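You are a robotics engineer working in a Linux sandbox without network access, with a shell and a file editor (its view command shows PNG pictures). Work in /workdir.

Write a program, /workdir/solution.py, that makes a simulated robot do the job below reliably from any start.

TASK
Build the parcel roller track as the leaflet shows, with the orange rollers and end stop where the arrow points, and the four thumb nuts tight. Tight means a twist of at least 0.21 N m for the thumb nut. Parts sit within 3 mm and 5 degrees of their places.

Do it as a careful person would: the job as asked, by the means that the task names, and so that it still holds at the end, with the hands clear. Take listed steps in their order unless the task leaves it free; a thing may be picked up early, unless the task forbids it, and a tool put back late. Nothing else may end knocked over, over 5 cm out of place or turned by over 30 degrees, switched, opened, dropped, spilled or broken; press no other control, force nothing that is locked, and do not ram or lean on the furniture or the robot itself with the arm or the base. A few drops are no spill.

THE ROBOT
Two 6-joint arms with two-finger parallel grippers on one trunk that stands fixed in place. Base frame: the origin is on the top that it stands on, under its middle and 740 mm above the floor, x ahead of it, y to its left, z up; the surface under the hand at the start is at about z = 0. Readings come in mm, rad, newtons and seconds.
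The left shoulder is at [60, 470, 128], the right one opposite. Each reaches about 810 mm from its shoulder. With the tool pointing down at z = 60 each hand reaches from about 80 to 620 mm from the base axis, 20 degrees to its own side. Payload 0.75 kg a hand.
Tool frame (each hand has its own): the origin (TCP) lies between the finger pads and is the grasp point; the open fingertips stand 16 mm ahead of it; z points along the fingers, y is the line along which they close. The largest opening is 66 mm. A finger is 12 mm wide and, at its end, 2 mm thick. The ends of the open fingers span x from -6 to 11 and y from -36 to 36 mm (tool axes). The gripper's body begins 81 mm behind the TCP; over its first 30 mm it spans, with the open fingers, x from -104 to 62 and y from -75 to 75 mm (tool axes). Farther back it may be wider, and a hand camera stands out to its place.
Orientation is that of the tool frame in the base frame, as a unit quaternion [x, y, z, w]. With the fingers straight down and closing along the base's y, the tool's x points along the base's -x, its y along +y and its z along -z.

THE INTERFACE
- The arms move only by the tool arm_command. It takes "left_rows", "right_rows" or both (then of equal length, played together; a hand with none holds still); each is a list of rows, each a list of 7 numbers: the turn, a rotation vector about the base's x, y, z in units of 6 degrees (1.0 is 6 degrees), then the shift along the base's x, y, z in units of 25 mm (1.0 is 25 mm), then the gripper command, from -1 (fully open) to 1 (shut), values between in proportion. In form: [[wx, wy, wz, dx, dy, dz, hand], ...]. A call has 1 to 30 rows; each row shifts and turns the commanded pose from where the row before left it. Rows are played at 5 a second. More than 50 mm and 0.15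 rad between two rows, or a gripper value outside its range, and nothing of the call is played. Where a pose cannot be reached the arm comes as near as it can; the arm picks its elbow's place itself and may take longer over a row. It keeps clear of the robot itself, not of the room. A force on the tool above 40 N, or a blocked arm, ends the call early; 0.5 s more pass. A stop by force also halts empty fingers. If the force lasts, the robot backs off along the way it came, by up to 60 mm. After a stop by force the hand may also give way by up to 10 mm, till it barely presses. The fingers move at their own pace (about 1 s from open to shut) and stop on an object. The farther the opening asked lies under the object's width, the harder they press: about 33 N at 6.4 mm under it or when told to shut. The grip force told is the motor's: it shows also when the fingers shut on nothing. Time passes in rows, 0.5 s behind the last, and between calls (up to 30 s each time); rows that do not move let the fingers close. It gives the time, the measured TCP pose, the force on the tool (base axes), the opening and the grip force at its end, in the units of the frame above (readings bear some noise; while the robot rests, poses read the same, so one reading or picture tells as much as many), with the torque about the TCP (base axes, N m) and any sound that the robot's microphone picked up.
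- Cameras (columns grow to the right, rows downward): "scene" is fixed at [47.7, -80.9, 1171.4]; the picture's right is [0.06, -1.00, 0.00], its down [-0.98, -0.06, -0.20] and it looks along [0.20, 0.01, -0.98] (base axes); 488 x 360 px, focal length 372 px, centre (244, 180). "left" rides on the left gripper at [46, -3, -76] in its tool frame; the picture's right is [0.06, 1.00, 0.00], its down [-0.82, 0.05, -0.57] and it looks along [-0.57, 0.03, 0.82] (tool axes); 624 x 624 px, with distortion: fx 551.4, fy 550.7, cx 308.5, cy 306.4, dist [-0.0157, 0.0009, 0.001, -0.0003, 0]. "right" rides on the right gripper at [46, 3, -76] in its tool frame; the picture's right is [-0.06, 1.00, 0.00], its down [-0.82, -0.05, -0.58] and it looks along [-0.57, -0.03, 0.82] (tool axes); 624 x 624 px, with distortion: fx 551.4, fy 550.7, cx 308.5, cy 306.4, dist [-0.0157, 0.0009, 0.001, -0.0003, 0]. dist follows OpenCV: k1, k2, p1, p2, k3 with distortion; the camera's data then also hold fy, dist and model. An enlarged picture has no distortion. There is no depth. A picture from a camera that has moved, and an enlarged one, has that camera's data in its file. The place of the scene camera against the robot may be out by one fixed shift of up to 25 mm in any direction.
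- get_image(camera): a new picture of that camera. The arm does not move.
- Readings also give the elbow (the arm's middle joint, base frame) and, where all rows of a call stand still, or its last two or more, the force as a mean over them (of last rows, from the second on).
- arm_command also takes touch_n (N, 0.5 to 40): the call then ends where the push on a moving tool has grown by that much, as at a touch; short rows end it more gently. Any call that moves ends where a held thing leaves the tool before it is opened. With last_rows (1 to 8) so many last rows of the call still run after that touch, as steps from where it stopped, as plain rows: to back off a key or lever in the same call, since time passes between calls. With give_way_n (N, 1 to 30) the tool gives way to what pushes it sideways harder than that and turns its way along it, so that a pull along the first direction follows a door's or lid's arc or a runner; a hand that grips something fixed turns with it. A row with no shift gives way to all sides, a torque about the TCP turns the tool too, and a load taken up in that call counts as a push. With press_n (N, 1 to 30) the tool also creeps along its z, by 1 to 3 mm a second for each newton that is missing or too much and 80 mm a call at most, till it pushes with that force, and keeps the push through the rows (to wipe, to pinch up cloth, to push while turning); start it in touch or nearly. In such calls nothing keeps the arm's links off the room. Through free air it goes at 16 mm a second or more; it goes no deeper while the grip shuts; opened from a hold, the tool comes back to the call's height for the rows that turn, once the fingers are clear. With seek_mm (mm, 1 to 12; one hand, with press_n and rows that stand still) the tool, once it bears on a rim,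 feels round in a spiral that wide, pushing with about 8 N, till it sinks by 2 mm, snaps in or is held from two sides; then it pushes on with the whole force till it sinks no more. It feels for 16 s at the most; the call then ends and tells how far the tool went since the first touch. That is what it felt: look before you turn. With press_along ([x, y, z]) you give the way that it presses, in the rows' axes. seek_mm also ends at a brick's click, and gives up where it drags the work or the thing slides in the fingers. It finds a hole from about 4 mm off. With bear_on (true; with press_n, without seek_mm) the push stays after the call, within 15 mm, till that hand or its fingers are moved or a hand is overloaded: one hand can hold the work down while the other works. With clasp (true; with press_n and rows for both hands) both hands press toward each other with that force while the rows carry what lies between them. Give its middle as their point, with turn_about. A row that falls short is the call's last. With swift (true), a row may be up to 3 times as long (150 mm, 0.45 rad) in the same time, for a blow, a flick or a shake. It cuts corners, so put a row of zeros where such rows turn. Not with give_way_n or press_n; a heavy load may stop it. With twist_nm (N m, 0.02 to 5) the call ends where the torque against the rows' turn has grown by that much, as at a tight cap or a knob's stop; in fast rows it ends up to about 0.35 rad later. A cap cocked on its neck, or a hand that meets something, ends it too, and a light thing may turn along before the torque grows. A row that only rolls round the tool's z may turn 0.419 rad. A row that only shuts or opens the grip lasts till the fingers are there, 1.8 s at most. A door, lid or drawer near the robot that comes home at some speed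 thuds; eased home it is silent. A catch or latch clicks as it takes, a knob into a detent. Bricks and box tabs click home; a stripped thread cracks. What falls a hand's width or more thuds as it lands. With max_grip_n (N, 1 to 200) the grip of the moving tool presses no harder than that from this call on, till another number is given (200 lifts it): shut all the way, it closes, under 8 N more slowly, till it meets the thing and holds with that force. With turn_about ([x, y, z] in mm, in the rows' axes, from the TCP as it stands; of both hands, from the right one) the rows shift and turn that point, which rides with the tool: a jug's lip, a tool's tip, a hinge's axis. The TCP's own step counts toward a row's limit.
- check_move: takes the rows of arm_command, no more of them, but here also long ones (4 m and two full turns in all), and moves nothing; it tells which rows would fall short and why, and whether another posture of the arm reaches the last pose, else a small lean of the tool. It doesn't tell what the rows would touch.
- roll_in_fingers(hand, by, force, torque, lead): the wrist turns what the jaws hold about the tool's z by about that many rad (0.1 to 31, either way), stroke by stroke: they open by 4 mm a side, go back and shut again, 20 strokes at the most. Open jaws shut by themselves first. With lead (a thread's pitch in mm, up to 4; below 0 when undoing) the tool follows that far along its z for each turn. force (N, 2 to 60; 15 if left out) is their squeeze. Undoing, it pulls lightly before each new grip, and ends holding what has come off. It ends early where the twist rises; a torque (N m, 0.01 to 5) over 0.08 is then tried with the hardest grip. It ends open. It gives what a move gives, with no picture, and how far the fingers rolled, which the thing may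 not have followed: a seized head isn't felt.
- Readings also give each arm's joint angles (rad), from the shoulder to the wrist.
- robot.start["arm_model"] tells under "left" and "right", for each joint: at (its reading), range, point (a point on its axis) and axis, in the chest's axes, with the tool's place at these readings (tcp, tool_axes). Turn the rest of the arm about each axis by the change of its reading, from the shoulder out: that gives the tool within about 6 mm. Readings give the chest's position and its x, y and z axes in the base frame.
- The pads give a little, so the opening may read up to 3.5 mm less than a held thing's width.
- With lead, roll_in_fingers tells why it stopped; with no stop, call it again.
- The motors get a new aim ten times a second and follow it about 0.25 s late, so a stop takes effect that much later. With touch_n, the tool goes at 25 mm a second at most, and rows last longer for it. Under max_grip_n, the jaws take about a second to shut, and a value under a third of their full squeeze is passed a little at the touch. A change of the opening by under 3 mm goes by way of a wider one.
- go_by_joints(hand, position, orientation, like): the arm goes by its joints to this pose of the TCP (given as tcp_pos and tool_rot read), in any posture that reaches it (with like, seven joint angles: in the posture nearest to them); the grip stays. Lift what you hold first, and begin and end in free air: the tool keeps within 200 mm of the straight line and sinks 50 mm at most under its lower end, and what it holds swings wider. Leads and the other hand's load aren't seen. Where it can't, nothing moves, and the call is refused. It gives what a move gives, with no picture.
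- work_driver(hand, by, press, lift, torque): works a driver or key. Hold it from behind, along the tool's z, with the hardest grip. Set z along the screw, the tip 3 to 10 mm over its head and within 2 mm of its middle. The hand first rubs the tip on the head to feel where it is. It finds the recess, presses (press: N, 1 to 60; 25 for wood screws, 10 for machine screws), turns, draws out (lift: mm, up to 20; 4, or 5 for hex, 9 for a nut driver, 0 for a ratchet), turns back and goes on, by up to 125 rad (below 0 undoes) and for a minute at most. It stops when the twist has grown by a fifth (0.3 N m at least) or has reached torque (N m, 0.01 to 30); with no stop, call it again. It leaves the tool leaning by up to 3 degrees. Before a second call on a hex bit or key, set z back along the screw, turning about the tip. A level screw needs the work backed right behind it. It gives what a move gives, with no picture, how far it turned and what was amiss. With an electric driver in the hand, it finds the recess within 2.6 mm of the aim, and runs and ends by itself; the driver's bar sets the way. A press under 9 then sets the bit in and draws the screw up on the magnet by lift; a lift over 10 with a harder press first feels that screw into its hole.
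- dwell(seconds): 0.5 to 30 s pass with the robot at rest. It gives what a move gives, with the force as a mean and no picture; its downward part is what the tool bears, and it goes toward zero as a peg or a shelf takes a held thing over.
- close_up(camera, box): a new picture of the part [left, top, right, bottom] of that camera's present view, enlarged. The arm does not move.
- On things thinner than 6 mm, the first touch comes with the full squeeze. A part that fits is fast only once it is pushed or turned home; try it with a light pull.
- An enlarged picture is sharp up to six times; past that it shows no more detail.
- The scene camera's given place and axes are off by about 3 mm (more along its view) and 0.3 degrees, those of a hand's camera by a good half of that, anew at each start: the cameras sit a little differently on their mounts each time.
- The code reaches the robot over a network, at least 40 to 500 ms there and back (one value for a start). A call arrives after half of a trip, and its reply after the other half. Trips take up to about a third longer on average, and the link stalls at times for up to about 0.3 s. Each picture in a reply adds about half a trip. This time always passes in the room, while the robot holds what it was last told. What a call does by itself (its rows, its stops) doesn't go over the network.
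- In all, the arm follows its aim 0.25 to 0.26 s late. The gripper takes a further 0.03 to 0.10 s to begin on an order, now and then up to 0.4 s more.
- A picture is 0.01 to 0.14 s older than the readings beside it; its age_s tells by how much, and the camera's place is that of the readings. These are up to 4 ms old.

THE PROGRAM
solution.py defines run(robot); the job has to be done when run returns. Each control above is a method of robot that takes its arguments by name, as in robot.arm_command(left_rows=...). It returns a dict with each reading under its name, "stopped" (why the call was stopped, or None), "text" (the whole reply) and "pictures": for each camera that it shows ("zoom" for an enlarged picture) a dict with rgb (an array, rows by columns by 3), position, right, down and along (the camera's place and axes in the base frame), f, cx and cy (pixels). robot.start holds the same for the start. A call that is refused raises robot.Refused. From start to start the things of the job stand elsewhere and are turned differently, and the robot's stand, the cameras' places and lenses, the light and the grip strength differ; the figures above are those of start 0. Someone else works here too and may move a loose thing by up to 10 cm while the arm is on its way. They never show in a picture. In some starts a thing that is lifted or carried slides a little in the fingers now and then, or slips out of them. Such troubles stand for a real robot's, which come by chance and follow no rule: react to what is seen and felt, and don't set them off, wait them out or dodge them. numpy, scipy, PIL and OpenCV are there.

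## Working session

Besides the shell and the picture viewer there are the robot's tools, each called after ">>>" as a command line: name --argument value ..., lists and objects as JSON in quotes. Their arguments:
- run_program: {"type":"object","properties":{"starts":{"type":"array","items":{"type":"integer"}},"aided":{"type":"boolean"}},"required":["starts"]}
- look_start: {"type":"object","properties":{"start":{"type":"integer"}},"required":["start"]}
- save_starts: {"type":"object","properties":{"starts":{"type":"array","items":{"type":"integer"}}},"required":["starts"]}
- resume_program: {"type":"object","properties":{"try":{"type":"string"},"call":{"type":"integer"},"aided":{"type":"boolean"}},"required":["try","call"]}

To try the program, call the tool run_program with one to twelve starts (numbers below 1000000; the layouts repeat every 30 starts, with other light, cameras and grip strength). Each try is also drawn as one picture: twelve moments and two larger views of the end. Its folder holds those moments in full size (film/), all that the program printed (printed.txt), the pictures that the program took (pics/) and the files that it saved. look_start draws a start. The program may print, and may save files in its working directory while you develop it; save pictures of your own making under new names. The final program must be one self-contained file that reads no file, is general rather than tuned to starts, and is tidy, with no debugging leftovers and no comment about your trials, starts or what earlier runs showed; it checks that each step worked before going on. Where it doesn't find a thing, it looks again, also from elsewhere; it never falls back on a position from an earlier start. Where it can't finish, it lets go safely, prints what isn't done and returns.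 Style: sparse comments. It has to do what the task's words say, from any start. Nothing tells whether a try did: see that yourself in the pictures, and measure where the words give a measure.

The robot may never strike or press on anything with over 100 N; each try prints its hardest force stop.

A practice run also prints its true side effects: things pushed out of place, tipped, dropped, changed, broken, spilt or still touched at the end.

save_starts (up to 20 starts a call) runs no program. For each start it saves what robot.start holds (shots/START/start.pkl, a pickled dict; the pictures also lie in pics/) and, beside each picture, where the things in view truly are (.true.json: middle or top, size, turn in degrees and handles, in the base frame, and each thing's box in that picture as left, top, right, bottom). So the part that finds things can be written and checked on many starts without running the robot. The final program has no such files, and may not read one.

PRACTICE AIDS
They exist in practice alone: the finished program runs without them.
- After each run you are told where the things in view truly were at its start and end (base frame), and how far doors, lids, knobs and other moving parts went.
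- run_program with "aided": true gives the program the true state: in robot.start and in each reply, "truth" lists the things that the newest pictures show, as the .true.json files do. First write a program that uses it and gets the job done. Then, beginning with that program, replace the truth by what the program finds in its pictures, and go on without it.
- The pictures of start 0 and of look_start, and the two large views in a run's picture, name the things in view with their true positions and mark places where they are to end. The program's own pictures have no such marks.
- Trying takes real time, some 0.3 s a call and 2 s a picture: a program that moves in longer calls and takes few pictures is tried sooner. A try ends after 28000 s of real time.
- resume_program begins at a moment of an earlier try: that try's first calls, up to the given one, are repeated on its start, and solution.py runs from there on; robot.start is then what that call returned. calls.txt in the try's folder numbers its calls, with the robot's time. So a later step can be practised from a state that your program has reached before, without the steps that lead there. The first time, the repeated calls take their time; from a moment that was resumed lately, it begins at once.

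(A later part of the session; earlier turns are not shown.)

```bash
cd /workdir; cat src/c_view.py src/d_arm.py
```

```text
# ---------------------------------------------------------------- pictures

# For each material, the ranges of log(red/green), log(blue/green) and brightness, with the table as white.
LOOK = np.float32([
    [-.12, .16, -.22, .12, .40, 1.5],
    [-.20, .08, -.08, .20, .12, .72],
    [.60, 1.5, -.30, .20, .15, 1.1],
    [-.95, -.25, .35, 1.0, .08, .95],
    [.03, .36, -1.5, -.55, .20, 1.3],
    [-.20, .20, -.20, .20, .00, .36],
    [-.25, .30, -.45, .25, .22, 2.2],
    [.50, 1.1, -1.3, -.45, .20, 1.2],
    [.12, .42, -.58, -.22, .18, 1.1],
    [.15, .55, -1.5, -.55, .18, 1.3],
    [-.20, .20, -.20, .20, .00, .45],
    [-2., 2.0, -2.0, 2.0, .00, 2.0]])


def traits(colour):
    q = np.log(np.maximum(colour, 0) + np.float32(.04))
    return q[..., 0] - q[..., 1], q[..., 2] - q[..., 1], (colour[..., 0] + colour[..., 1] + colour[..., 2]) / 3


def likeness(seen, material, give=(.12, .12, .1)):
    B = LOOK[material]
    return np.exp(-.5 * sum((np.maximum(np.maximum(B[..., 2 * i] - t, t - B[..., 2 * i + 1]), 0) / give[i]) ** 2
                            for i, t in enumerate(seen)))


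def cast(eye, rays, bodies):
    """Depth, material and body that each ray meets first."""
    depth = eye[2] / np.maximum(-rays[:, 2], 1e-6)
    material, who = np.zeros(len(rays), int), np.full(len(rays), -1)
    ahead = unit(rays)
    for i, (shape, T) in enumerate(bodies):
        c = apply(T, shape.middle) - eye
        k = np.flatnonzero(ahead @ c >= np.sqrt(c @ c - shape.size ** 2)) if norm(c) > shape.size else np.arange(len(rays))
        o, d = (eye - T[:3, 3]) @ T[:3, :3], rays[k] @ T[:3, :3] + 1e-9
        t0, t1 = (shape.lo - o) / d, (shape.hi - o) / d
        inside = np.maximum(np.minimum(t0, t1).max(1), 0) < np.maximum(t0, t1).min(1)
        k, d = k[inside], d[inside]
        for normals, offsets, m in shape.solids if len(k) else ():
            slope = normals @ d.T + 1e-12
            t = (offsets - normals @ o)[:, None] / slope
            near, far = np.where(slope < 0, t, 0).max(0), np.where(slope > 0, t, 1e9).min(0)
            hit = (near > 0) & (near < far) & (near < depth[k])
            depth[k[hit]], material[k[hit]], who[k[hit]] = near[hit], m, i
    return depth, material, who


class View:
    def __init__(self, camera, picture):
        self.camera, self.rgb = camera, np.asarray(picture['rgb'], np.uint8)
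        self.size = np.array(self.rgb.shape[1::-1])
        self.f = np.array([picture['f'], picture.get('fy') or picture['f']], float)
        self.c = np.array([picture['cx'], picture['cy']]) - .5
        self.k = np.zeros(5) if picture.get('dist') is None else np.array(picture['dist'], float)
        U, _, V = np.linalg.svd(np.c_[picture['right'], picture['down'], picture['along']])
        self.given = pose(picture['position'], U @ V)

    def pixels(self, Xc):
        x = Xc[..., :2] / np.maximum(Xc[..., 2:], 1e-3)
        r2, p = np.minimum((x * x).sum(-1, keepdims=True), 4), self.k[[3, 2]]
        return (x * (1 + r2 * (self.k[0] + r2 * self.k[1]) + 2 * (x @ p)[..., None]) + r2 * p) * self.f + self.c

    def rays(self, u):
        x = np.c_[(u - self.c) / self.f, np.ones(len(u))]
        for _ in range(2):
            x[:, :2] += (u - self.pixels(x)) / self.f
        return x

    def within(self, u, margin=4):
        return ((u >= margin) & (u <= self.size - 1 - margin)).all(-1)

    def balance(self, Tc, bodies, white):
        """Scales the colours so that the table is white; gives the table's colour."""
        u = np.stack(np.meshgrid(*[np.linspace(3, n - 4, 36).astype(int) for n in self.size]), -1).reshape(-1, 2)
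        rays = self.rays(u) @ Tc[:3, :3].T
        depth, _, who = cast(Tc[:3, 3], rays, bodies)
        X = Tc[:3, 3] + rays * depth[:, None]
        colour = self.rgb[u[:, 1], u[:, 0]] + 1.
        tinted = colour / (white if white is not None else colour.mean())
        plain = (who < 0) & (abs(X[:, 0] - 280) < 280) & (abs(X[:, 1]) < 560) & (colour.min(1) > 12)
        plain &= np.ptp(tinted, axis=1) < (.35 if white is None else .18) * tinted.mean(1)
        if white is not None:
            plain &= tinted.mean(1) > .68
        if plain.sum() > 60 or white is None:
            colour = colour[plain if plain.any() else ...]
            level = colour.sum(1)
            white = np.median(colour[(level >= np.percentile(level, 55)) & (level <= np.percentile(level, 92))], 0)
        self.image = (self.rgb / white).astype(np.float32)
        return white

    def samples(self, Tc, bodies, wanted, gap=7):
        """Points on those edges of the wanted bodies that this picture should show."""
        found = [np.zeros((0, 12))]
        for i in wanted:
            shape, T = bodies[i]
            M = inv(Tc) @ T
            centre = apply(M, shape.middle)
            reach = shape.size * self.f[0] / max(centre[2] - shape.size, 1)
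            if centre[2] < -shape.size or centre[2] > shape.size and not self.within(self.pixels(centre), -1.5 * reach):
                continue
            spacing = np.clip(shape.size * self.f[0] / max(centre[2], 20) / 8, 2, gap)
            k = np.flatnonzero(shape.rank < self.f[0] / np.maximum(apply(M, shape.X)[:, 2], 20) * shape.step / spacing)
            X, out, shown, crease = shape.contour(k, inv(M)[:3, 3])
            Xc = apply(M, X)
            u = self.pixels(Xc)
            along = 10 * (self.pixels(apply(M, X + .1 * shape.tangent[k])) - u)
            n = unit(along[:, ::-1] * [1, -1])
            n *= np.sign(((self.pixels(apply(M, X + .1 * out)) - u) * n).sum(1, keepdims=True))
            keep = shown & (Xc[:, 2] > 20) & self.within(u) & (shape.rank[k] < norm(along) * shape.step[k] / spacing)
            found.append(np.c_[np.full(len(k), i), X, u, n, Xc[:, 2], crease, shape.E[k, 12:14]][keep])
        A = np.vstack(found)
        body, u, n, z, material, kind = A[:, 0], A[:, 4:6], A[:, 6:8], A[:, 8], A[:, 10], A[:, 11]
        off = n * np.maximum(2.5, .6 * self.f[0] / z)[:, None]
        depth, met, who = (a.reshape(3, -1) for a in
                           cast(Tc[:3, 3], self.rays(np.vstack([u - off, u + off, u])) @ Tc[:3, :3].T, bodies))
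        keep = (who[0] == body) & ((met[0] == material) | (kind == DECAL)) & ((met[1] == material) == (A[:, 9] > 0))
        keep &= (depth[2] > z - np.where(kind == ROD, 12, 4)) & ((depth[1] > z - 3) | (who[1] == body))
        S = dict(body=body.astype(int), X=A[:, 1:4], u=u, n=n, z=z, inner=material.astype(int), outer=met[1])
        return {name: a[keep] for name, a in S.items()}

    def match(self, S, u, reach):
        """Looks across each sample for its edge, up to reach pixels from u; gives the offsets and how well they fit."""
        R = int(np.ceil(reach.max()))
        k = np.arange(-R - 3, R + 4, dtype=np.float32)
        u, n = np.float32(u), np.float32(S['n'])
        P = sum(cv2.remap(self.image, u[:, :1] + n[:, :1] * k + a * n[:, 1:], u[:, 1:] + n[:, 1:] * k - a * n[:, :1],
                          cv2.INTER_LINEAR, borderMode=cv2.BORDER_REPLICATE) for a in (-1.2, 0, 1.2)) / 3
        slope = np.sqrt(((P[:, 2:] - P[:, :-2]) ** 2).sum(2)) / 2
        before, g, after = slope[:, 1:-3], slope[:, 2:-2], slope[:, 3:-1]
        i, j = np.nonzero((g >= before) & (g > after) & (g > .012) & (abs(k[3:-3]) <= reach[:, None] + .5))
        inner, outer, beyond = S['inner'][i], S['outer'][i], traits(P[i, j + 6])
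        fits = likeness(beyond, outer)
        distinct = (inner != outer) & (inner != STEEL) & (inner != HOLE) & (outer != STEEL)
        fits = np.where(distinct, np.maximum(fits, .3) * (1.05 - likeness(beyond, inner) * (1 - fits)),
                        np.maximum(fits, .3 * (inner == STEEL)))
        fits *= likeness(traits(P[i, j]), inner) * g[i, j] / (g[i, j] + .04)
        score = np.zeros(g.shape)
        score[i, j] = fits * np.exp(-.6 * (k[3:-3][j] / reach[i]) ** 2)
        i, j = np.arange(len(g)), score.argmax(1)
        a, b, c = before[i, j], g[i, j], after[i, j]
        return j - R + np.clip(.5 * (a - c) / np.minimum(a - 2 * b + c, -1e-6), -.5, .5), score[i, j] * (score[i, j] > .08)

    def best_shift(self, sets, reach):
        """Of several sets of samples, the one that a shift of up to reach pixels lays best on the picture."""
        step = int(np.clip(reach // 16, 2, 6))
        R = int(reach // step) + 1
        small = traits(cv2.resize(self.image, None, fx=1 / step, fy=1 / step, interpolation=cv2.INTER_AREA))
        maps = [np.pad(likeness(small, m), R + 4, constant_values=.3) for m in range(HOLE)]
        best = (-1, 0, np.zeros(2))
        for index, S in enumerate(sets):
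            k = np.flatnonzero((S['inner'] != S['outer']) & (S['inner'] != HOLE))
            k = k[::len(k) // 300 + 1]
            a, b = ((S['u'][k] + s * (step + 1) * S['n'][k] + .5) // step + 4 for s in (-1, 1))
            total = np.zeros((2 * R + 1,) * 2)
            for (x, y), (p, q), m in zip(a.astype(int), b.astype(int), S['inner'][k]):
                total += maps[m][y:y + 2 * R + 1, x:x + 2 * R + 1] * (1 - maps[m][q:q + 2 * R + 1, p:p + 2 * R + 1])
            total /= len(k) + 10
            if total.max() > best[0]:
                best = (total.max(), index, (np.array(np.unravel_index(total.argmax(), total.shape))[::-1] - R) * step)
        return best

    def from_above(self, Tc, xs, ys, z):
        """The picture laid on the level plane at height z, and where it covers that plane."""
        M = inv(Tc).astype(np.float32)
        Xc = np.float32(xs)[:, None, None] * M[:3, 0] + np.float32(ys)[None, :, None] * M[:3, 1] + (z * M[:3, 2] + M[:3, 3])
        u = self.pixels(Xc).astype(np.float32)
        return cv2.remap(self.image, u, None, cv2.INTER_LINEAR), self.within(u, 1) & (Xc[..., 2] > 30)


def stitch(whole, tiles):
    """One large picture from enlarged parts of a fixed camera's view."""
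    views = [View('scene', t) for t in tiles]
    f = views[0].f[0]
    corners = np.array([[(-v.c * f / v.f), ((v.size - v.c) * f / v.f)] for v in views])
    centre, size = -corners[:, 0].min(0), np.ptp(corners.reshape(-1, 2), axis=0).astype(int)
    rgb = np.zeros((size[1], size[0], 3), np.uint8)
    for v in [View('scene', whole)] + views:
        s = f / v.f[0]
        M = np.c_[s * np.eye(2), centre - s * v.c]
        cover = cv2.warpAffine(np.full(v.rgb.shape[:2], 255, np.uint8), M, tuple(size)) == 255
        rgb[cover] = cv2.warpAffine(v.rgb, M, tuple(size), flags=cv2.INTER_CUBIC, borderMode=cv2.BORDER_REPLICATE)[cover]
    return View('scene', dict(whole, rgb=rgb, f=f, fy=f, dist=None, cx=centre[0] + .5, cy=centre[1] + .5))


# ---------------------------------------------------------------- the arms

JOINTS = [0, 1, 3, 4, 5, 6]
# What is learnt about an arm, in groups of six: its joints' zeros, its foot, its sag, its camera's mount, and the rest.
ZERO, BASE, SAG, MOUNT, REST = (slice(6 * i, 6 * i + 6) for i in range(5))
ARM_DOUBT = np.r_[.03, .02, .025, .06, .05, .05, 2, 2, 2, .005, .005, .005, 0, .0006, .003, .008, .008, 0,
                  1.5, 1.5, 1.5, .004, .004, .004, .3, .3, .3, .001, .001, .001]
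WEIGHTS = np.array([1., .9, .9]) * 9.81e-3


def finger_points():
    z = 16 - np.array([0, 3, 7, 11, 16, 22, 29, 37, 46, 56, 70, 85])
    x0, x1, y0, y1 = (np.interp(-z, -FINGER[:, 0], FINGER[:, i]) for i in range(1, 5))
    rim = [np.c_[x0 + (x1 - x0) * t, y, z] for y, n in ((y0, 3), (y1, 5)) for t in np.linspace(0, 1, n)]
    return np.vstack(rim)


FINGER_POINTS = finger_points()
PALM_BALLS = np.array([[0, y, -108, 35] for y in (-56, -19, 19, 56)] + [
    [-55, 0, -113, 35], [-96, 0, -113, 37], [46, 0, -80, 19], [0, 0, -155, 48], [0, 0, -205, 50]], float)


class Arm:
    def __init__(self, name, start):
        self.name, self.side = name, 1 if name == 'left' else -1
        model = start['arm_model'][name]
        point = np.array(model['point'], float)
        self.shoulder = point[1] + np.round(start['chest position'])
        self.lengths = norm(point[3] - point[1]), norm(point[5] - point[3]), norm(model['tcp'] - point[5])
        self.bend = model['at'][3] - np.arccos(unit(point[3] - point[1]) @ unit(point[5] - point[3]))
        self.sign = np.where([1, 0, 0, 1, 0, 1], np.round(model['axis'][0][2]), 1)
        self.limits = np.array(model['range'])[JOINTS].T + [[.06], [-.06]]
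        self.limits[0, [2, 3, 4]] = self.bend + .48, -1.6, .3
        self.limits[1, 3] = 1.6
        self.x = np.zeros(30)
        self.read(start)
        self.mount = inv(self.frames(self.a)[-1]) @ View(name, start['pictures'][name]).given
        self.squeeze, self.held, self.last_seen = -1., None, self.a
        self.resume()

    def resume(self):
        """Counts further commands from where the arm is now."""
        self.command, self.bias = self.frames(self.a)[-1], np.zeros(6)

    def read(self, reply):
        """Joint angles that fit both the joint readings and the finer reading of the TCP."""
        a = np.array(reply[self.name + '_joint angles'])[JOINTS] * self.sign
        F = self.frames(a)
        T = pose(reply[self.name + '_tcp_pos'], Rotation.from_quat(reply[self.name + '_tool_rot']).as_matrix())
        w = 1 / np.array([.1, .1, .1, .001, .001, .001])
        J = inv(adjoint(F[-1])) @ self.twists(F) * w[:, None]
        self.a = a + np.linalg.solve(J.T @ J + np.eye(6) / .0007 ** 2, J.T @ (w * log6(inv(F[-1]) @ T)))
        self.width = reply[self.name + '_grip_width']
        self.force = np.array(reply[self.name + '_force'])
        self.twist = -np.array(reply[self.name + '_moment']) @ T[:3, 2]

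    def frames(self, a):
        """The frames after the six joints, and the tool's, as the robot reckons them."""
        a = np.moveaxis(np.asarray(a), -1, 0)
        steps = [turn('y', a[1] + self.bend), shift(z=self.lengths[0]) @ turn('y', a[2] - self.bend),
                 shift(z=self.lengths[1]) @ turn('z', a[3]), turn('y', a[4]), turn('z', a[5]), shift(z=self.lengths[2])]
        F = [pose(self.shoulder) @ turn('z', a[0])]
        for step in steps:
            F.append(F[-1] @ step)
        return F

    def twists(self, F):
        axes = np.array([T[:3, i] for T, i in zip(F, (2, 1, 1, 2, 1, 2))])
        return np.c_[np.cross([T[:3, 3] for T in F[:6]], axes), axes].T

    def angles(self, T):
        upper, fore, hand = self.lengths
        w = T[..., :3, 3] - hand * T[..., :3, 2] - self.shoulder
        swing = np.arctan2(w[..., 1], w[..., 0])
        elbow = np.arccos(np.clip(((w * w).sum(-1) - upper ** 2 - fore ** 2) / (2 * upper * fore), -1, np.cos(.36)))
        lean = np.arctan2(norm(w[..., :2]), w[..., 2]) - np.arctan2(fore * np.sin(elbow), upper + fore * np.cos(elbow))
        M = turn('y', -lean - elbow) @ turn('z', -swing) @ T
        return np.stack([swing, lean - self.bend, elbow + self.bend, np.arctan2(M[..., 1, 2], M[..., 0, 2]),
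                         np.arccos(np.clip(M[..., 2, 2], -1, 1)), np.arctan2(M[..., 2, 1], -M[..., 2, 0])], -1)

    def loads(self, a):
        """Roughly, gravity's torque on each joint."""
        F = self.frames(a)
        p = [T[..., :3, 3] for T in F]
        masses = np.stack([(p[1] + p[2]) / 2, (p[2] + p[3]) / 2, .6 * p[3] + .4 * p[6]], -2)
        torque = []
        for i, (axis, first) in enumerate(zip((2, 1, 1, 2, 1, 2), (0, 0, 1, 2, 2, 2))):
            r = WEIGHTS[first:] @ (masses[..., first:, :] - p[i][..., None, :])
            torque.append(r[..., 0] * F[i][..., 1, axis] - r[..., 1] * F[i][..., 0, axis])
        return np.stack(torque, -1)

    def base(self):
        return pose(self.shoulder) @ exp6(self.x[BASE]) @ pose(-self.shoulder)

    def true_frames(self, a):
        B = self.base()
        F = [B @ T for T in self.frames(a + self.x[ZERO] + self.x[SAG] * self.loads(a))]
        return F[:-1] + [F[-1] @ exp6(self.x[REST])]

    def tool(self, a=None):
        """Where the tool truly is at these readings."""
        return self.true_frames(self.a if a is None else a)[-1]

    def solve(self, T):
        """The readings at which the tool is truly at T."""
        a = self.angles(inv(self.base()) @ T @ inv(exp6(self.x[REST]))) - self.x[ZERO]
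        return a - self.x[SAG] * self.loads(a)

    def aside(self, swing, radius, height):
        """A posture with the hand high up, swung out to the arm's own side."""
        return self.angles(pose(self.shoulder * [1, 1, 0]) @ turn('z', self.side * swing) @ shift(radius, 0, height) @ DOWN)

    def room(self, a):
        """How far the joints are from their limits."""
        return np.minimum(a - self.limits[0], self.limits[1] - a).min(-1)

    def bodies(self, a=None):
        F = self.true_frames(self.a if a is None else a)
        fingers = [(FINGERS[s], F[6] @ shift(y=s * self.width / 2)) for s in FINGERS]
        return fingers + [(PALM, F[6]), (LINK, F[1]), (LINK, F[2]), (FOOT, pose(self.shoulder * [1, 1, 0]))]

    def balls(self, a):
        """Centres and radii of balls that cover the arm down to the palm."""
        F = self.true_frames(a)
        along = np.outer([0, 75, 150, 225], [0, 0, 1])
        centres = np.concatenate([apply(F[6], PALM_BALLS[:, :3]), apply(F[2], along), apply(F[1], along[3:])], -2)
        return centres, np.r_[PALM_BALLS[:, 3], 66, 46, 46, 46, 46]
```

```bash
cd /workdir; cat src/e_world.py
```

```text
# ---------------------------------------------------------------- what is known

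FACES = turn('z', DEG * np.array([0, 10, -10]))


def doubt(across, height, tilt, yaw):
    return np.array([across, across, height, tilt, tilt, yaw], float)


def agreement(J, ends, matched):
    """The share of edge points that match: along the part, across it or at its ends, whichever is worst."""
    w = unit(J[:, :3])[:, [0, 1, 0]] ** 2
    w[:, 2] *= ends
    return ((matched @ w + 3 * matched.mean()) / (w.sum(0) + 3)).min()


def key_points(kind):
    """The points of a part that have to meet the studs or the notches."""
    x = {'rail': STUD_X, 'bar': STUD_X, 'stop': STUD_Y, 'steel': STUD_Y, 'orange': STUD_Y}.get(kind, 0)
    return np.array([[-x, 0, 0], [x, 0, 0], [0, 0, 15 * (kind not in ROLLERS)]], float)


class Part:
    """A part, with its pose in its holder's frame: the table's (None), the bed's or a hand's."""

    def __init__(self, kind, index):
        self.kind, self.shape, self.index = kind, SHAPES[kind], index
        self.T, self.holder, self.lost = np.eye(4), None, True
        self.goal, self.seat, self.rack, self.racked, self.found = None, None, None, False, False

    def off_seat(self):
        X = key_points(self.kind)
        return norm(apply(self.T, X) - apply(self.seat, X)).max()


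class World:
    """A Kalman filter over the errors of arms and cameras and the poses of all parts, fed with edges in pictures."""

    def __init__(self, start):
        self.arms = {name: Arm(name, start) for name in ('left', 'right')}
        for i, arm in enumerate(self.arms.values()):
            arm.index = 6 + 30 * i + np.arange(30)
        self.scene = np.zeros(6)
        kinds = [kind for kind, count in COUNT.items() for _ in range(count)]
        self.parts = [Part(kind, 66 + 6 * i + np.arange(6)) for i, kind in enumerate(kinds)]
        self.bed, self.whites, self.leaflets = self.parts[0], {}, []
        self.forget()

    def forget(self):
        """Keeps the estimates, but doubts them as much as at first."""
        self.P = np.diag(np.r_[doubt(15, 15, .006, .006), ARM_DOUBT, ARM_DOUBT, np.zeros(6 * len(self.parts))] ** 2)
        for p in self.known():
            self.lay(p, p.T)

    def of(self, *kinds):
        return [p for p in self.parts if p.kind in kinds]

    def refit(self, views):
        """Fits the same pictures anew, now that the errors are known well enough for the filter to be linear."""
        self.forget()
        prior = np.diag(self.P).copy()
        x = np.concatenate([self.scene] + [np.r_[a.x[:REST.start], np.zeros(6)] for a in self.arms.values()])
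        for view in views:
            self.advance(view)
            self.observe(view, limit=3)
        self.nudge(self.P[:, :len(x)] @ (-x / np.maximum(prior[:len(x)], 1e-12)))

    def other(self, arm):
        return self.arms['right' if arm.name == 'left' else 'left']

    def put(self, part, T, holder, sigma):
        """Sets a part's pose in the base frame afresh."""
        part.holder, part.lost, part.racked = holder, False, False
        part.T = inv(self.frame(holder)[0]) @ T
        self.P[part.index] = self.P[:, part.index] = 0
        self.blur(part, sigma)

    def blur(self, part, sigma):
        """Adds doubt, given along the base's axes, to a part's pose."""
        R = self.where(part)[:3, :3]
        A = block_diag(R.T, R.T) * sigma
        if part.kind in ROLLERS + ('spacer',):
            A[3 if part.kind in ROLLERS else 5] = 0
        self.P[np.ix_(part.index, part.index)] += A @ A.T

    def jostle(self):
        """The bed may have slid a little, and the parts on it within their play."""
        self.blur(self.bed, doubt(.7, 0, 0, .003))
        for p in self.parts:
            if p.goal is not None and p.kind != 'nut':
                play = 1. if p.kind in ROLLERS else .6
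                self.put(p, self.where(self.bed) @ p.seat, self.bed, doubt(play, .3, .3 / p.shape.size, play / p.shape.size))

    def frame(self, thing, postures=None):
        """A thing's pose, and how it moves with the filter's state."""
        G = np.zeros((6, len(self.P)))
        if thing is None:
            return np.eye(4), G
        if isinstance(thing, Part):
            T, G = self.frame(thing.holder, postures)
            T = T @ thing.T
            G[:, thing.index] = adjoint(T)
            return T, G
        a = postures[thing.name] if postures else thing.a
        F = thing.true_frames(a)
        J, i = thing.twists(F), thing.index
        G[:, i[ZERO]], G[:, i[SAG]] = J, J * thing.loads(a)
        G[:, i[BASE]], G[:, i[REST]] = adjoint(pose(thing.shoulder)), adjoint(F[-1])
        return F[-1], G

    def where(self, thing, postures=None):
        if isinstance(thing, Part):
            return self.where(thing.holder, postures) @ thing.T
        return np.eye(4) if thing is None else thing.tool(postures[thing.name] if postures else None)

    def camera(self, view):
        if view.camera == 'scene':
            G = np.zeros((6, len(self.P)))
            G[:, :6] = adjoint(view.given)
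            return view.given @ exp6(self.scene), G
        arm = self.arms[view.camera]
        T, G = self.frame(arm, view.postures)
        T = T @ arm.mount @ exp6(arm.x[MOUNT])
        G[:, arm.index[MOUNT]] = adjoint(T)
        return T, G

    def fixtures(self):
        for p in self.parts:
            if p.racked:
                p.rack = flat(*p.T[:2, 3], 0, yaw_of(p.T))
        return [(RACK, p.rack) for p in self.parts if p.rack is not None] + [(MAST, np.eye(4))]

    def bodies(self, parts, postures=None):
        arms = [b for name, arm in self.arms.items() for b in arm.bodies(postures[name] if postures else None)]
        return [(p.shape, self.where(p, postures)) for p in parts] + self.fixtures() + arms

    def known(self):
        return [p for p in self.parts if not p.lost]

    def accept(self, view):
        """Notes the arms' postures for a new picture, and balances its colours."""
        if view.camera in self.arms:
            arm = self.arms[view.camera]
            a = arm.angles(view.given @ inv(arm.mount))
            arm.a = arm.a + wrap(a - arm.a)
        view.postures = {name: arm.a for name, arm in self.arms.items()}
        self.advance(view)
        self.whites[view.camera] = view.balance(self.camera(view)[0], self.bodies(self.known()), self.whites.get(view.camera))
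        return view

    def advance(self, view):
        """What the arm model leaves unexplained changes as the arm moves."""
        for name, arm in self.arms.items():
            i, keep = arm.index[REST], np.exp(-norm(view.postures[name] - arm.last_seen) / .5 - .02)
            arm.x[REST] *= keep
            self.P[i] *= keep
            self.P[:, i] *= keep
            self.P[i, i] += (1 - keep ** 2) * ARM_DOUBT[REST] ** 2
            arm.last_seen = view.postures[name]

    def save(self):
        return self.P.copy(), self.scene.copy(), [a.x.copy() for a in self.arms.values()], [p.T for p in self.parts]

    def restore(self, saved):
        self.P, self.scene = saved[0].copy(), saved[1].copy()
        for arm, x in zip(self.arms.values(), saved[2]):
            arm.x = x.copy()
        for part, T in zip(self.parts, saved[3]):
            part.T = T

    def nudge(self, dx):
        self.scene += dx[:6]
        for arm in self.arms.values():
            arm.x += dx[arm.index]
        for part in self.parts:
            part.T = part.T @ exp6(dx[part.index])

    def acquire(self, view, part, place, nudges):
        """Fits a part from several first guesses, made by place(nudge); gives how well the best one fits."""
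        tries = []
        for i, nudge in enumerate(nudges):
            place(nudge)
            tries.append((self.observe(view, [part], learn=False).get(part, (0, 0))[1], -i))
            if tries[-1][0] > .8:
                break
        share, i = max(tries)
        place(nudges[-i if share > .55 else 0])
        if share > .55:
            self.observe(view, [part])
        return share

    def acquire_lying(self, view, part, T):
        steps = (0, 0), (8, 0), (-8, 0), (0, 7), (0, -7), (18, 0), (-18, 0), (8, 7), (8, -7), (-8, 7), (-8, -7), (34, 0), (-34, 0)
        nudges = {'nut': FACES, 'spacer': FACES[:1]}.get(part.kind, [shift(*d) for d in steps])
        T = flat(*T[:3, 3], yaw_of(T))
        return self.acquire(view, part, lambda D: self.lay(part, T @ D), nudges)

    def acquire_held(self, view, part):
        arm, T = part.holder, part.T
        steps = [shift(x, 0, z) @ turn('y', p) for z in (0, 5) for x in (0, 7, -7) for p in (0, .06, -.06, .14, -.14, .24, -.24)]
        return self.acquire(view, part, lambda D: self.put(part, arm.tool() @ D @ T, arm, doubt(3, 3, .04, .04)), steps)

    def turn_faces(self, view, nut):
        """Turns a nut until its twelve faces fit the picture best."""
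        T, shares = nut.T, []
        self.blur(nut, doubt(0, 0, 0, .08))
        for D in FACES:
            nut.T = T @ D
            shares.append(self.observe(view, [nut], learn=False).get(nut, (0, 0))[1])
        nut.T = T @ FACES[np.argmax(shares)]

    def lay(self, part, T):
        racked = part.kind in ROLLERS and T[2, 3] > 17
        height = RACK_HEIGHT if racked else 10 * (part.kind in ROLLERS)
        self.put(part, flat(*T[:2, 3], height, yaw_of(T)), None, doubt(40, .3 if racked else .05, .04 / part.shape.size, .1))
        part.racked = racked

    def aim(self, view, reach=90):
        """Turns a hand camera that is still far off until the parts lie about where it shows them."""
        Tc, G = self.camera(view)
        parts = self.known()
        bodies = self.bodies(parts, view.postures)
        S = view.samples(Tc, bodies, range(len(parts)), 10)
        if len(S['u']) < 60:
            return
        rolls = DEG * np.arange(-6, 6.1, 2)
        sets = [dict(S, u=view.c + (S['u'] - view.c) @ turn('z', r)[:2, :2]) for r in rolls]
        sets = [{name: a[view.within(s['u'])] for name, a in s.items()} for s in sets]
        _, i, d = view.best_shift(sets, reach)
        # The shift tells where the middle of the parts lies in the picture, the roll how they are turned.
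        centre = view.rays(S['u'].mean(0)[None])[0]
        z = S['z'].mean()
        seen = self.frame(parts[np.bincount(S['body']).argmax()], view.postures)[1]
        D = inv(adjoint(Tc)) @ (seen - G)
        H = np.array([[1 / z, 0, -centre[0] / z, 0, 1, 0], [0, 1 / z, -centre[1] / z, -1, 0, 0], [0, 0, 0, 0, 0, 1]]) @ D
        gain = self.P @ H.T @ inv(H @ self.P @ H.T + np.diag([.008, .008, .025]) ** 2)
        self.nudge(gain @ np.r_[d / view.f, -rolls[i]])

    def observe(self, view, only=None, limit=6., learn=True):
        """Fits the parts to a picture. Gives for each part how many edge points should show and the share that do."""
        parts = self.known()
        Tc, Gc = self.camera(view)
        bodies = self.bodies(parts, view.postures)
        S = view.samples(Tc, bodies, [i for i, p in enumerate(parts) if only is None or p in only])
        counts = np.bincount(S['body'], minlength=len(parts))
        used = np.flatnonzero(counts >= 6)
        if not len(used):
            return {}
        S = {name: a[counts[S['body']] >= 6] for name, a in S.items()}
        rows = [np.flatnonzero(S['body'] == i) for i in used]
        Z = [inv(Tc) @ bodies[i][1] for i in used]
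        pad = np.eye(7, 6)
        D = np.vstack([pad @ inv(adjoint(bodies[i][1])) @ (self.frame(parts[i], view.postures)[1] - Gc) for i in used])
        shake = np.vstack([pad @ inv(adjoint(z)) for z in Z]) * doubt(.1, .1, .0003, .0003)
        scale = view.f[0] / S['z']
        # Each part has seven unknowns: its pose, and by how much glare and blur make it look wider.
        slack = np.concatenate([(.05 + .2 / scale[k].mean()) * np.r_[doubt(1, 1, *[1 / parts[i].shape.size] * 2), 1.3]
                                for i, k in zip(used, rows)])
        C = D @ self.P @ D.T + shake @ shake.T + np.diag(slack ** 2)
        fine = np.maximum(.6, np.array([p.shape.rough for p in parts])[S['body']] * scale)
        ends = (abs(S['X'][:, 0]) > 135) & (S['inner'] != GREY) & (S['inner'] != STEEL)
        y, u, J = np.zeros(len(C)), S['u'].copy(), np.zeros((len(scale), 7))
        J[:, 6] = scale * (S['inner'] != S['outer']) * (S['inner'] != HOLE)
        body, valid = np.searchsorted(used, S['body']), np.ones(len(used))
        for stage in range(7):
            spread = np.zeros(len(u))
            for b, k in enumerate(rows):
                own = slice(7 * b, 7 * b + 7)
                M = Z[b] @ exp6(y[own][:6])
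                Xc = apply(M, S['X'][k])
                u[k] = view.pixels(Xc) + S['n'][k] * J[k, 6:] * y[own][6]
                g = S['n'][k] * view.f / Xc[:, 2:]
                g = np.c_[g, -(g * Xc[:, :2]).sum(1) / Xc[:, 2]] @ M[:3, :3]
                J[k, :6] = np.c_[g, np.cross(S['X'][k], g)]
                spread[k] = np.sqrt(((J[k] @ C[own, own]) * J[k]).sum(1))
            if stage == 0:
                reach = np.clip(3 * spread + 2, 0, np.minimum(limit * scale + 2, 36))
                tracked = np.array([np.median(spread[k] / scale[k]) < 2 for k in rows])
            else:
                reach = .6 * reach
            final = (reach < 5 * fine).all() or stage == 6
            reach = np.maximum(reach, 4 * fine)
            offset, fit = view.match(S, u, reach)
            step = np.zeros(len(C))
            for tight in .6, .4, .25, .18, .18, .18:
                r = offset - (J * step.reshape(-1, 7)[body]).sum(1)
                matched = (fit > 0) & (abs(r) < 1.5 * fine)
                if final and tight < .2:
                    share = np.array([agreement(J[k], ends[k], matched[k]) for k in rows])
                    valid = (share > .4) | tracked & np.array([matched[k].mean() > .5 for k in rows])
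                w = valid[body] * fit / (1 + (r / (tight * reach)) ** 2) ** 2 * .25 / fine ** 2
                A = block_diag(*[(J[k].T * w[k]) @ J[k] for k in rows])
                pull = np.concatenate([(J[k].T * w[k]) @ offset[k] for k in rows]) + A @ y
                keep = inv(np.eye(len(C)) + A @ C)
                step = C @ keep @ pull - y
            y += step
            if final:
                break
        if learn:
            PD = self.P @ D.T
            self.nudge(PD @ keep @ pull)
            self.P -= PD @ keep @ A @ PD.T
            self.P = (self.P + self.P.T) / 2
        view.fit = S, u, r, fit
        return {parts[i]: (len(k), s) for i, k, s in zip(used, rows, share)}
```

```bash
cd /workdir; cat src/f_find.py src/g_plan.py
```

```text
# ---------------------------------------------------------------- finding parts

AREA = (20, 690), (-560, 660)
CELL = 1.5


def ringed(name, x, y, gap, weight=1.):
    """A patch of a map that counts for a part, with a border that counts against it."""
    return [(name, -x, x, -y, y, weight),
            (name, -x, x, y + gap, y + gap + 5, -.35 * weight), (name, -x, x, -y - gap - 5, -y - gap, -.35 * weight),
            (name, x + gap, x + gap + 5, -y, y, -.15 * weight), (name, -x - gap - 5, -x - gap, -y, y, -.15 * weight)]


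def mirrored(name, x0, x1, y0, y1, weight):
    return [(name, x0, x1, y0, y1, weight / 2), (name, -x1, -x0, -y1, -y0, weight / 2)]


# For each kind: the turns to try, in degrees, and the patches (map, x from, x to, y from, y to, weight) that make its score.
TEMPLATES = {
    'bed': (range(0, 360, 4), [('red', -105, 50, -7, 7, .5), ('red', 55, 80, -16, 16, .3), ('red', 80, 104, -4, 4, .2),
                               ('red', -105, 45, 15, 30, -.5), ('red', -105, 45, -30, -15, -.5)]),
    'rail': (range(0, 180, 2), ringed('blue', 153, 6, 7)),
    'bar': (range(0, 180, 2), ringed('yellow', 153, 5, 6)),
    'stop': (range(0, 180, 5), mirrored('red', 34, 72, -6, 6, .7) + [('black', -26, 26, -9, 9, .3), ('red', -24, 24, -6, 6, -.7)]
             + mirrored('red', 34, 72, 13, 19, -.5)),
    'orange': (range(0, 180, 5), ringed('orange', 44, 7, 10)),
    'steel': (range(0, 180, 5), ringed('shiny', 44, 8, 10) + mirrored('cap', 45, 51, -6, 6, .6)),
    'nut': ([0], ringed('brass', 10, 10, 7)),
    'spacer': ([0], ringed('dark', 6, 6, 7, 1.2)),
}
# A map's material, and two heights at which a part's footprint shows that material from any side.
FOOTPRINTS = {'red': (RED, 10, 10), 'blue': (BLUE, 4, 22), 'yellow': (YELLOW, 4, 15), 'black': (BLACK, 10, 22),
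              'orange': (ORANGE, 22, 22), 'brass': (BRASS, 4, 15), 'dark': (BLACK, 4, 10), 'wood': (WOOD, 4, 4)}


class Plan:
    """A picture as maps of materials, seen from above."""

    def __init__(self, view, Tc, area=AREA):
        self.xs, self.ys = (np.arange(lo, hi, CELL) for lo, hi in area)
        self.view, self.Tc, self.layers, self.maps = view, Tc, {}, {}

    def layer(self, z):
        if z not in self.layers:
            image, covered = self.view.from_above(self.Tc, self.xs, self.ys, z)
            self.layers[z] = traits(image), covered
        return self.layers[z]

    def material(self, m, z):
        seen, covered = self.layer(z)
        return likeness(seen, m, (.07, .07, .06)) * covered

    def map(self, name):
        if name in FOOTPRINTS and name not in self.maps:
            m, low, high = FOOTPRINTS[name]
            self.maps[name] = np.minimum(self.material(m, low), self.material(m, high))
        elif name not in self.maps:
            (red, blue, level), covered = self.layer(22)
            plain = np.exp(-(np.maximum(red, 0) / .16) ** 2 - (np.minimum(blue, 0) / .2) ** 2) * (red > -.3) * covered
            window = np.ones((7, 7), np.uint8)
            high, low = cv2.dilate(level, window), cv2.erode(level, window)
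            self.maps['shiny'] = plain * np.clip(((high - low) / (high + .1) - .1) / .2, 0, 1) * (level > .25)
            self.maps['cap'] = np.clip((cv2.morphologyEx(level, cv2.MORPH_CLOSE, window) / (level + .1) - 1), 0, 1) * covered
        return np.float32(self.maps[name])

    def at(self, name, X):
        i, j = (np.clip(((v - axis[0]) / CELL).round().astype(int), 0, len(axis) - 1) for v, axis in zip(X.T, (self.xs, self.ys)))
        return self.map(name)[i, j]

    def proposals(self, kind, least=.3, most=14):
        """Likely poses on the table, the best first."""
        turns, patches = TEMPLATES[kind]
        seeds = np.argwhere(cv2.blur(self.map('black' if kind == 'stop' else patches[0][0]), (7, 7)) > .3)
        seeds = seeds[seeds.sum(1) % 2 == 0] if len(seeds) > 8000 else seeds
        if not len(seeds):
            return []
        best, angle = np.zeros(len(seeds)), np.zeros(len(seeds))
        for degrees in turns:
            R = turn('z', degrees * DEG)[:2, :2]
            p = seeds @ R
            reach = np.array([max(abs(v) for q in patches for v in q[i:i + 2]) for i in (1, 3)]) / CELL + 3
            origin = np.floor(p.min(0) - reach)
            size = (p.max(0) + reach - origin).astype(int) + 1
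            M = np.c_[R[::-1, ::-1], (R @ origin)[::-1]]
            i, j = (p - origin).round().astype(int).T
            sums, score = {}, 0
            for name, *box, weight in patches:
                if name not in sums:
                    sums[name] = cv2.integral(cv2.warpAffine(self.map(name), M, tuple(size[::-1]),
                                                             flags=cv2.WARP_INVERSE_MAP), sdepth=cv2.CV_32F)
                x0, x1, y0, y1 = np.round(np.array(box) / CELL).astype(int) + [0, 1, 0, 1]
                s = sums[name]
                score += weight * (s[i + x1, j + y1] - s[i + x0, j + y1] - s[i + x1, j + y0] + s[i + x0, j + y0]) / (x1 - x0) / (y1 - y0)
            angle[score > best] = degrees * DEG
            best = np.maximum(best, score)
        X, found = np.c_[self.xs[seeds[:, 0]], self.ys[seeds[:, 1]]], []
        while best.max() > least and len(found) < most:
            k = best.argmax()
            found.append((flat(*X[k], 0, angle[k]), best[k]))
            d = abs((X - X[k]) @ found[-1][0][:2, :2])
            best[(d < [.25 * SHAPES[kind].size + 9, 13]).all(1)] = 0
        return found


def discover(world, view, area=AREA):
    """Looks in a picture for the parts that are missing."""
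    plan = Plan(view, world.camera(view)[0], area)
    beside = [[x, y, 0] for x in range(-40, 41, 10) for y in (-20, -17, 17, 20)]
    for kind in COUNT:
        missing = [p for p in world.of(kind) if p.lost]
        for T, score in plan.proposals(kind) if missing else ():
            racked = kind in ROLLERS and plan.at('wood', apply(T, beside)[:, :2]).mean() > .3
            T = T @ shift(z=RACK_HEIGHT if racked else 10 * (kind in ROLLERS))
            skin = apply(T, SHAPES[kind].skin)
            inside = [apply(inv(world.where(p)), skin) for p in world.known()]
            if score < .5 or any(((X > p.shape.lo - 3) & (X < p.shape.hi + 3)).all(1).mean() > .1 for X, p in zip(inside, world.known())):
                continue
            part = min(missing, key=lambda p: norm(p.T[:2, 3] - T[:2, 3]))
            saved = world.save()
            share = world.acquire_lying(view, part, T)
            if share > .66 or score > .8 and (racked or kind not in ROLLERS + ROUND):
                part.found = True
                missing.remove(part)
                if not missing:
                    break
            else:
                world.restore(saved)
                part.lost = True


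def find_leaflets(world, view):
    """The leaflet's foot is the first long line behind the bed. Those of the jobs next door stand in line with it."""
    racks = [T[1, 3] for shape, T in world.fixtures() if shape is RACK] + [world.bed.T[1, 3] + y for y in (-350, 350)]
    middle = (min(racks) + max(racks)) / 2
    xs = np.arange(apply(world.bed.T, world.bed.shape.skin)[:, 0].max() + 35, AREA[0][1])
    level = cv2.GaussianBlur(view.from_above(world.camera(view)[0], xs, middle + np.arange(-190., 190), 0)[0].mean(2), (0, 0), .6)
    line = np.median(abs(level[2:] - level[:-2]), 1)
    X = np.vstack([apply(p.T, p.shape.skin) for p in world.known()])
    line[xs[1:-1] < X[abs(X[:, 1] - middle) < 190, 0].max()] = 0
    world.leaflets = [shift(xs[np.argmax(line > .5 * line.max())] - 2, middle + y) @ turn('y', .58) for y in (-790, 0, 790)]


# ---------------------------------------------------------------- planning

class Trouble(Exception):
    pass


# For each kind: its width between the fingers, the height of the fingertips on it, and the offsets to try along it.
GRIPS = {'rail': (18, 6, (0, 18, -18)), 'bar': (16, 4, (0, 18, -18)), 'stop': (26, 5, (0,)), 'steel': (20, -8, (0,)),
         'orange': (20, -8, (0,)), 'spacer': (19, 2.5, (0,)), 'nut': (27, 3, (0,))}
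PICK_GAP, PLACE_GAP, LIFT, HOVER = 12., 6., 65., 22.


def entry_height(kind):
    """How high a part is when it first meets the studs or the rails."""
    return 49. if kind in ROLLERS else STUD_TOP


def grasps(kind):
    """Tool poses in the part's frame, with their costs."""
    _, tips, offsets = GRIPS[kind]
    pad = DOWN @ shift(0 if kind == 'nut' else -2, 0, -12)
    return [(shift(x, 0, tips + 4 + 6 * abs(np.sin(p * DEG))) @ turn('y', p * DEG) @ pad, (p / 15) ** 2 + abs(x) / 6)
            for x in offsets for p in (0, 10, -10, 20, -20, 30, -30, 40, -40)]


def symmetries(kind):
    """Turns that leave a part the same, with their costs."""
    yaws = np.arange(0, 360, {'spacer': 15, 'nut': 30}.get(kind, 180)) * DEG
    rolls = (0, 10, -10, 17, -17, 25, -25) if kind in ROLLERS else (0,)
    return np.array([turn('z', y) @ turn('x', r * DEG) for y in yaws for r in rolls]), np.tile(np.square(rolls) / 150, len(yaws))


class Space:
    """What an arm has to keep clear of."""

    def __init__(self, world, arm, ignore=None, alone=False):
        self.arm, self.other = arm, None
        bodies = [(p.shape, world.where(p)) for p in world.parts if p.found and p is not ignore and p.holder is not arm]
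        bodies += world.fixtures() + [(FOOT, pose(a.shoulder * [1, 1, 0])) for a in world.arms.values()]
        bodies += [(LEAFLET, T) for T in world.leaflets]
        boxes = [(T[:3, :3] @ M.T, apply(T, box.mean(0)), abs(M @ (box[1] - box[0])) / 2, r)
                 for shape, T in bodies for box, (M, r) in zip(shape.boxes, shape.rounding)]
        self.R, self.centre, self.half, self.radius = map(np.array, zip(*boxes))
        self.extent = (abs(self.R) @ self.half[..., None])[..., 0]
        if not alone:
            other = world.other(arm)
            rolls = np.arange(0, 6, .5) if other.held and other.held.kind == 'nut' else [0]
            centres, radii = other.balls(other.a + np.outer(rolls, np.eye(6)[5]))
            tips = apply(other.tool(), [[0, y, z] for y in (-30, 30) for z in (-5, -50)])
            self.other = np.vstack([*centres, tips]), np.r_[np.tile(radii, len(rolls)), 25, 25, 38, 38]

    def distance(self, X, horizon):
        """From each point to the nearest thing, up to the horizon."""
        flat_X = X.reshape(-1, 3)
        least = np.full(len(flat_X), float(horizon))
        lo, hi = self.centre - self.extent - horizon, self.centre + self.extent + horizon
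        for i in np.flatnonzero(((lo < flat_X.max(0)) & (hi > flat_X.min(0))).all(1)):
            q = abs((flat_X - self.centre[i]) @ self.R[i]) - self.half[i]
            across = np.hypot(*np.maximum(q[:, :2] + self.radius[i], 0).T) - self.radius[i]
            least = np.minimum(least, np.hypot(np.maximum(across, 0), np.maximum(q[:, 2], 0)))
        if self.other:
            for centre, r in zip(*self.other):
                least = np.minimum(least, norm(flat_X - centre) - r - 10)
        return least.reshape(X.shape[:-1])

    def clearance(self, A, width, held=None, horizon=30):
        """For a stack of postures: the room round the fingers and what they hold, and round the rest of the arm."""
        X = FINGER_POINTS + [0, width / 2, 0]
        X = np.vstack([X, X * [1, -1, 1]] + ([apply(held.T, held.shape.skin)] if held else []))
        centres, radii = self.arm.balls(A)
        arm = np.minimum(self.distance(centres, horizon + radii.max()), centres[..., 2] - 30) - radii
        return self.distance(apply(self.arm.tool(A), X), horizon).min(-1), arm.min(-1)

    def site_costs(self, poses, width, rise, sweep=False):
        """The cost of each tool pose as a place to work at, coming from rise above it."""
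        A = self.arm.solve(np.stack([shift(z=z) @ poses for z in (0, .3 * rise, .6 * rise, rise)], 1))
        if sweep:
            A = np.concatenate([A] + [A[:, :1] + [0, 0, 0, 0, 0, r] for r in .4 * np.arange(1, 9)], 1)
        room, cost = self.arm.room(A).min(1), np.full(len(poses), np.inf)
        k = np.flatnonzero(room > 0)
        if len(k):
            fingers, rest = (c.min(1) for c in self.clearance(A[k], width))
            tight = 4 / (fingers + .3) + 15 / np.maximum(rest, 1) + .25 / (room[k] + .1) + .1 * (A[k, 0, 5] + 3.5 * sweep) ** 2
            cost[k] = np.where((fingers > .7) & (rest > 8), tight, np.inf)
        return cost

    def route(self, goal):
        """Postures that lead the arm to the goal through free air."""
        arm = self.arm

        def room(A):
            return np.minimum(*self.clearance(A, arm.width, arm.held))

        def free(a, b, margin):
            A = np.linspace(a, b, int(abs(b - a) @ [25, 25, 18, 8, 10, 8]) + 2)
            return room(A).min() >= margin and arm.tool(A)[:, 2, 3].min() > min(100, *arm.tool(A[[0, -1]])[:, 2, 3]) - 5

        def raised(a, z):
            T = arm.tool(a)
            b = arm.solve(shift(z=max(0, z - T[2, 3])) @ T)
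            return np.clip(a + wrap(b - a), arm.limits[0] - .05, arm.limits[1] + .05)

        ends = np.clip(room(np.array([arm.a, goal])) - 3, -1, 20)
        if free(arm.a, goal, 20):
            return [goal]
        rng = np.random.default_rng(0)
        for detours in 0, 40:
            for z in 135, 170, 220, 280:
                a, b = raised(arm.a, z), raised(goal, z)
                if not (free(arm.a, a, ends[0]) and free(b, goal, ends[1])):
                    continue
                if free(a, b, 18):
                    return [a, b, goal]
                for k in range(detours):
                    via = a + (b - a) * rng.uniform(0, 1, 6) + rng.normal(0, .15 + k / 60, 6) * [1, .5, .5, 0, 0, 1]
                    via[3:5] = (a + b)[3] / 2, ((a + b)[[1, 2, 4]].sum() / 2) - via[1] - via[2]
                    if arm.room(via) > 0 and free(a, via, 18) and free(via, b, 18):
                        return [a, via, b, goal]
        raise Trouble('no free way for the %s arm' % arm.name)

    def viewpoints(self, target, distances, margin):
        """Free postures in which the arm's camera looks at the target."""
        leans = [turn('y', p * DEG) @ turn('x', r * DEG) for p, r in ((0, 0), (-18, 0), (18, 0), (-10, 14), (-10, -14), (-32, 0))]
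        poses = np.array([flat(*target, az * DEG) @ lean @ DOWN @ shift(.57 * d - 46, 0, 76 - .82 * d)
                          for d in distances for az in range(0, 360, 20) for lean in leans])
        A = self.arm.solve(poses)
        A = A[(self.arm.room(A) > .1) & (poses[:, 2, 3] > 100 + margin) & (abs(poses[:, 1, 3]) < 620) & (poses[:, 0, 3] > 60)]
        return A[np.minimum(*self.clearance(A, 66, horizon=margin + 1)) >= margin] if len(A) else A


class Move:
    """An arm takes a part by a grasp, after the turn spin, and brings it to the pose end."""

    def __init__(self, cost=np.inf, arm=None, part=None, grasp=None, spin=None, end=None, goal=None):
        self.cost, self.arm, self.part, self.grasp, self.spin, self.end, self.goal = cost, arm, part, grasp, spin, end, goal


def options(space, kind, T, width, rise, threaded=False):
    """For each grasp, the least cost of working at a part's pose T, and the turn that gives it."""
    G, (S, extra) = np.array([g for g, _ in grasps(kind)]), symmetries(kind)
    G = G[:1] if threaded else G
    cost = np.full((len(grasps(kind)), len(S)), np.inf)
    cost[:len(G)] = space.site_costs((T @ S @ G[:, None]).reshape(-1, 4, 4), width, rise, threaded).reshape(len(G), -1) + extra
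    return cost.min(1), S[cost.argmin(1)]


def pick_options(world, arm, part, T=None):
    space = Space(world, arm, part, alone=True)
    return options(space, part.kind, world.where(part) if T is None else T, GRIPS[part.kind][0] + PICK_GAP, LIFT)


def place_options(world, arm, kind, goal):
    rise = entry_height(kind) + HOVER - goal[2, 3]
    return options(Space(world, arm, alone=True), kind, world.where(world.bed) @ goal, GRIPS[kind][0] + PLACE_GAP, rise, kind == 'nut')


def combine(arm, part, pick, place, end, goal=None):
    G, extra = zip(*grasps(part.kind))
    total = pick[0] + place[0] + extra
    k = total.argmin()
    return Move(total[k], arm, part, G[k], pick[1][k], end @ place[1][k], goal)


def relay(world, part, picks, takers):
    """A move to a free spot on the table from which another arm can take the part on."""
    arms, best, tried = list(world.arms.values()), Move(), 0
    spots = np.array([flat(x, y, 10 * (part.kind in ROLLERS), yaw) for x in range(110, 540, 15) for y in range(-260, 320, 15)
                      for yaw in ([0] if part.kind in ROUND else [0, PI / 2])])
    reach = np.max([norm(spots[:, :2, 3] - a.shoulder[:2]) for a in arms], 0)
    spots, reach = spots[reach < 660], reach[reach < 660]
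    room = Space(world, arms[0], part, alone=True).distance(apply(spots, part.shape.skin[::3]), 40).min(1)
    for k in np.argsort(np.maximum(reach, 545) - 2.5 * room):
        if room[k] < 12 or tried > 8 and best.arm or tried > 60:
            continue
        tried += 1
        there = {arm: pick_options(world, arm, part, spots[k]) for arm in arms}
        for arm, place in takers.items():
            giver = world.other(arm)
            move = combine(giver, part, picks[giver], there[giver], spots[k])
            move.cost += combine(arm, part, there[arm], place, spots[k]).cost + 60 / room[k]
            best = min(best, move, key=lambda m: m.cost)
    return best


def next_move(world, kind, goals):
    """Shares the loose parts of a kind out among the goals, and gives the hardest of those moves."""
    arms = list(world.arms.values())
    parts = [p for p in world.of(kind) if p.goal is None and not p.lost]
    picks = [{arm: pick_options(world, arm, p) for arm in arms} for p in parts]
    places = [{arm: place_options(world, arm, kind, g) for arm in arms} for g in goals]
    moves = [[min((combine(arm, p, pick[arm], place[arm], g, g) for arm in arms), key=lambda m: m.cost)
              for g, place in zip(goals, places)] for p, pick in zip(parts, picks)]
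    cost = np.minimum([[m.cost for m in row] for row in moves], 100)
    pairs = sorted(zip(*linear_sum_assignment(cost)), key=lambda ij: (cost[ij] == 100, -cost[ij]))
    for i, j in pairs:
        move = moves[i][j] if cost[i, j] < 100 else relay(world, parts[i], picks[i], places[j])
        if move.cost < np.inf:
            return move
    raise Trouble('no arm can bring a %s to its place' % kind)
```

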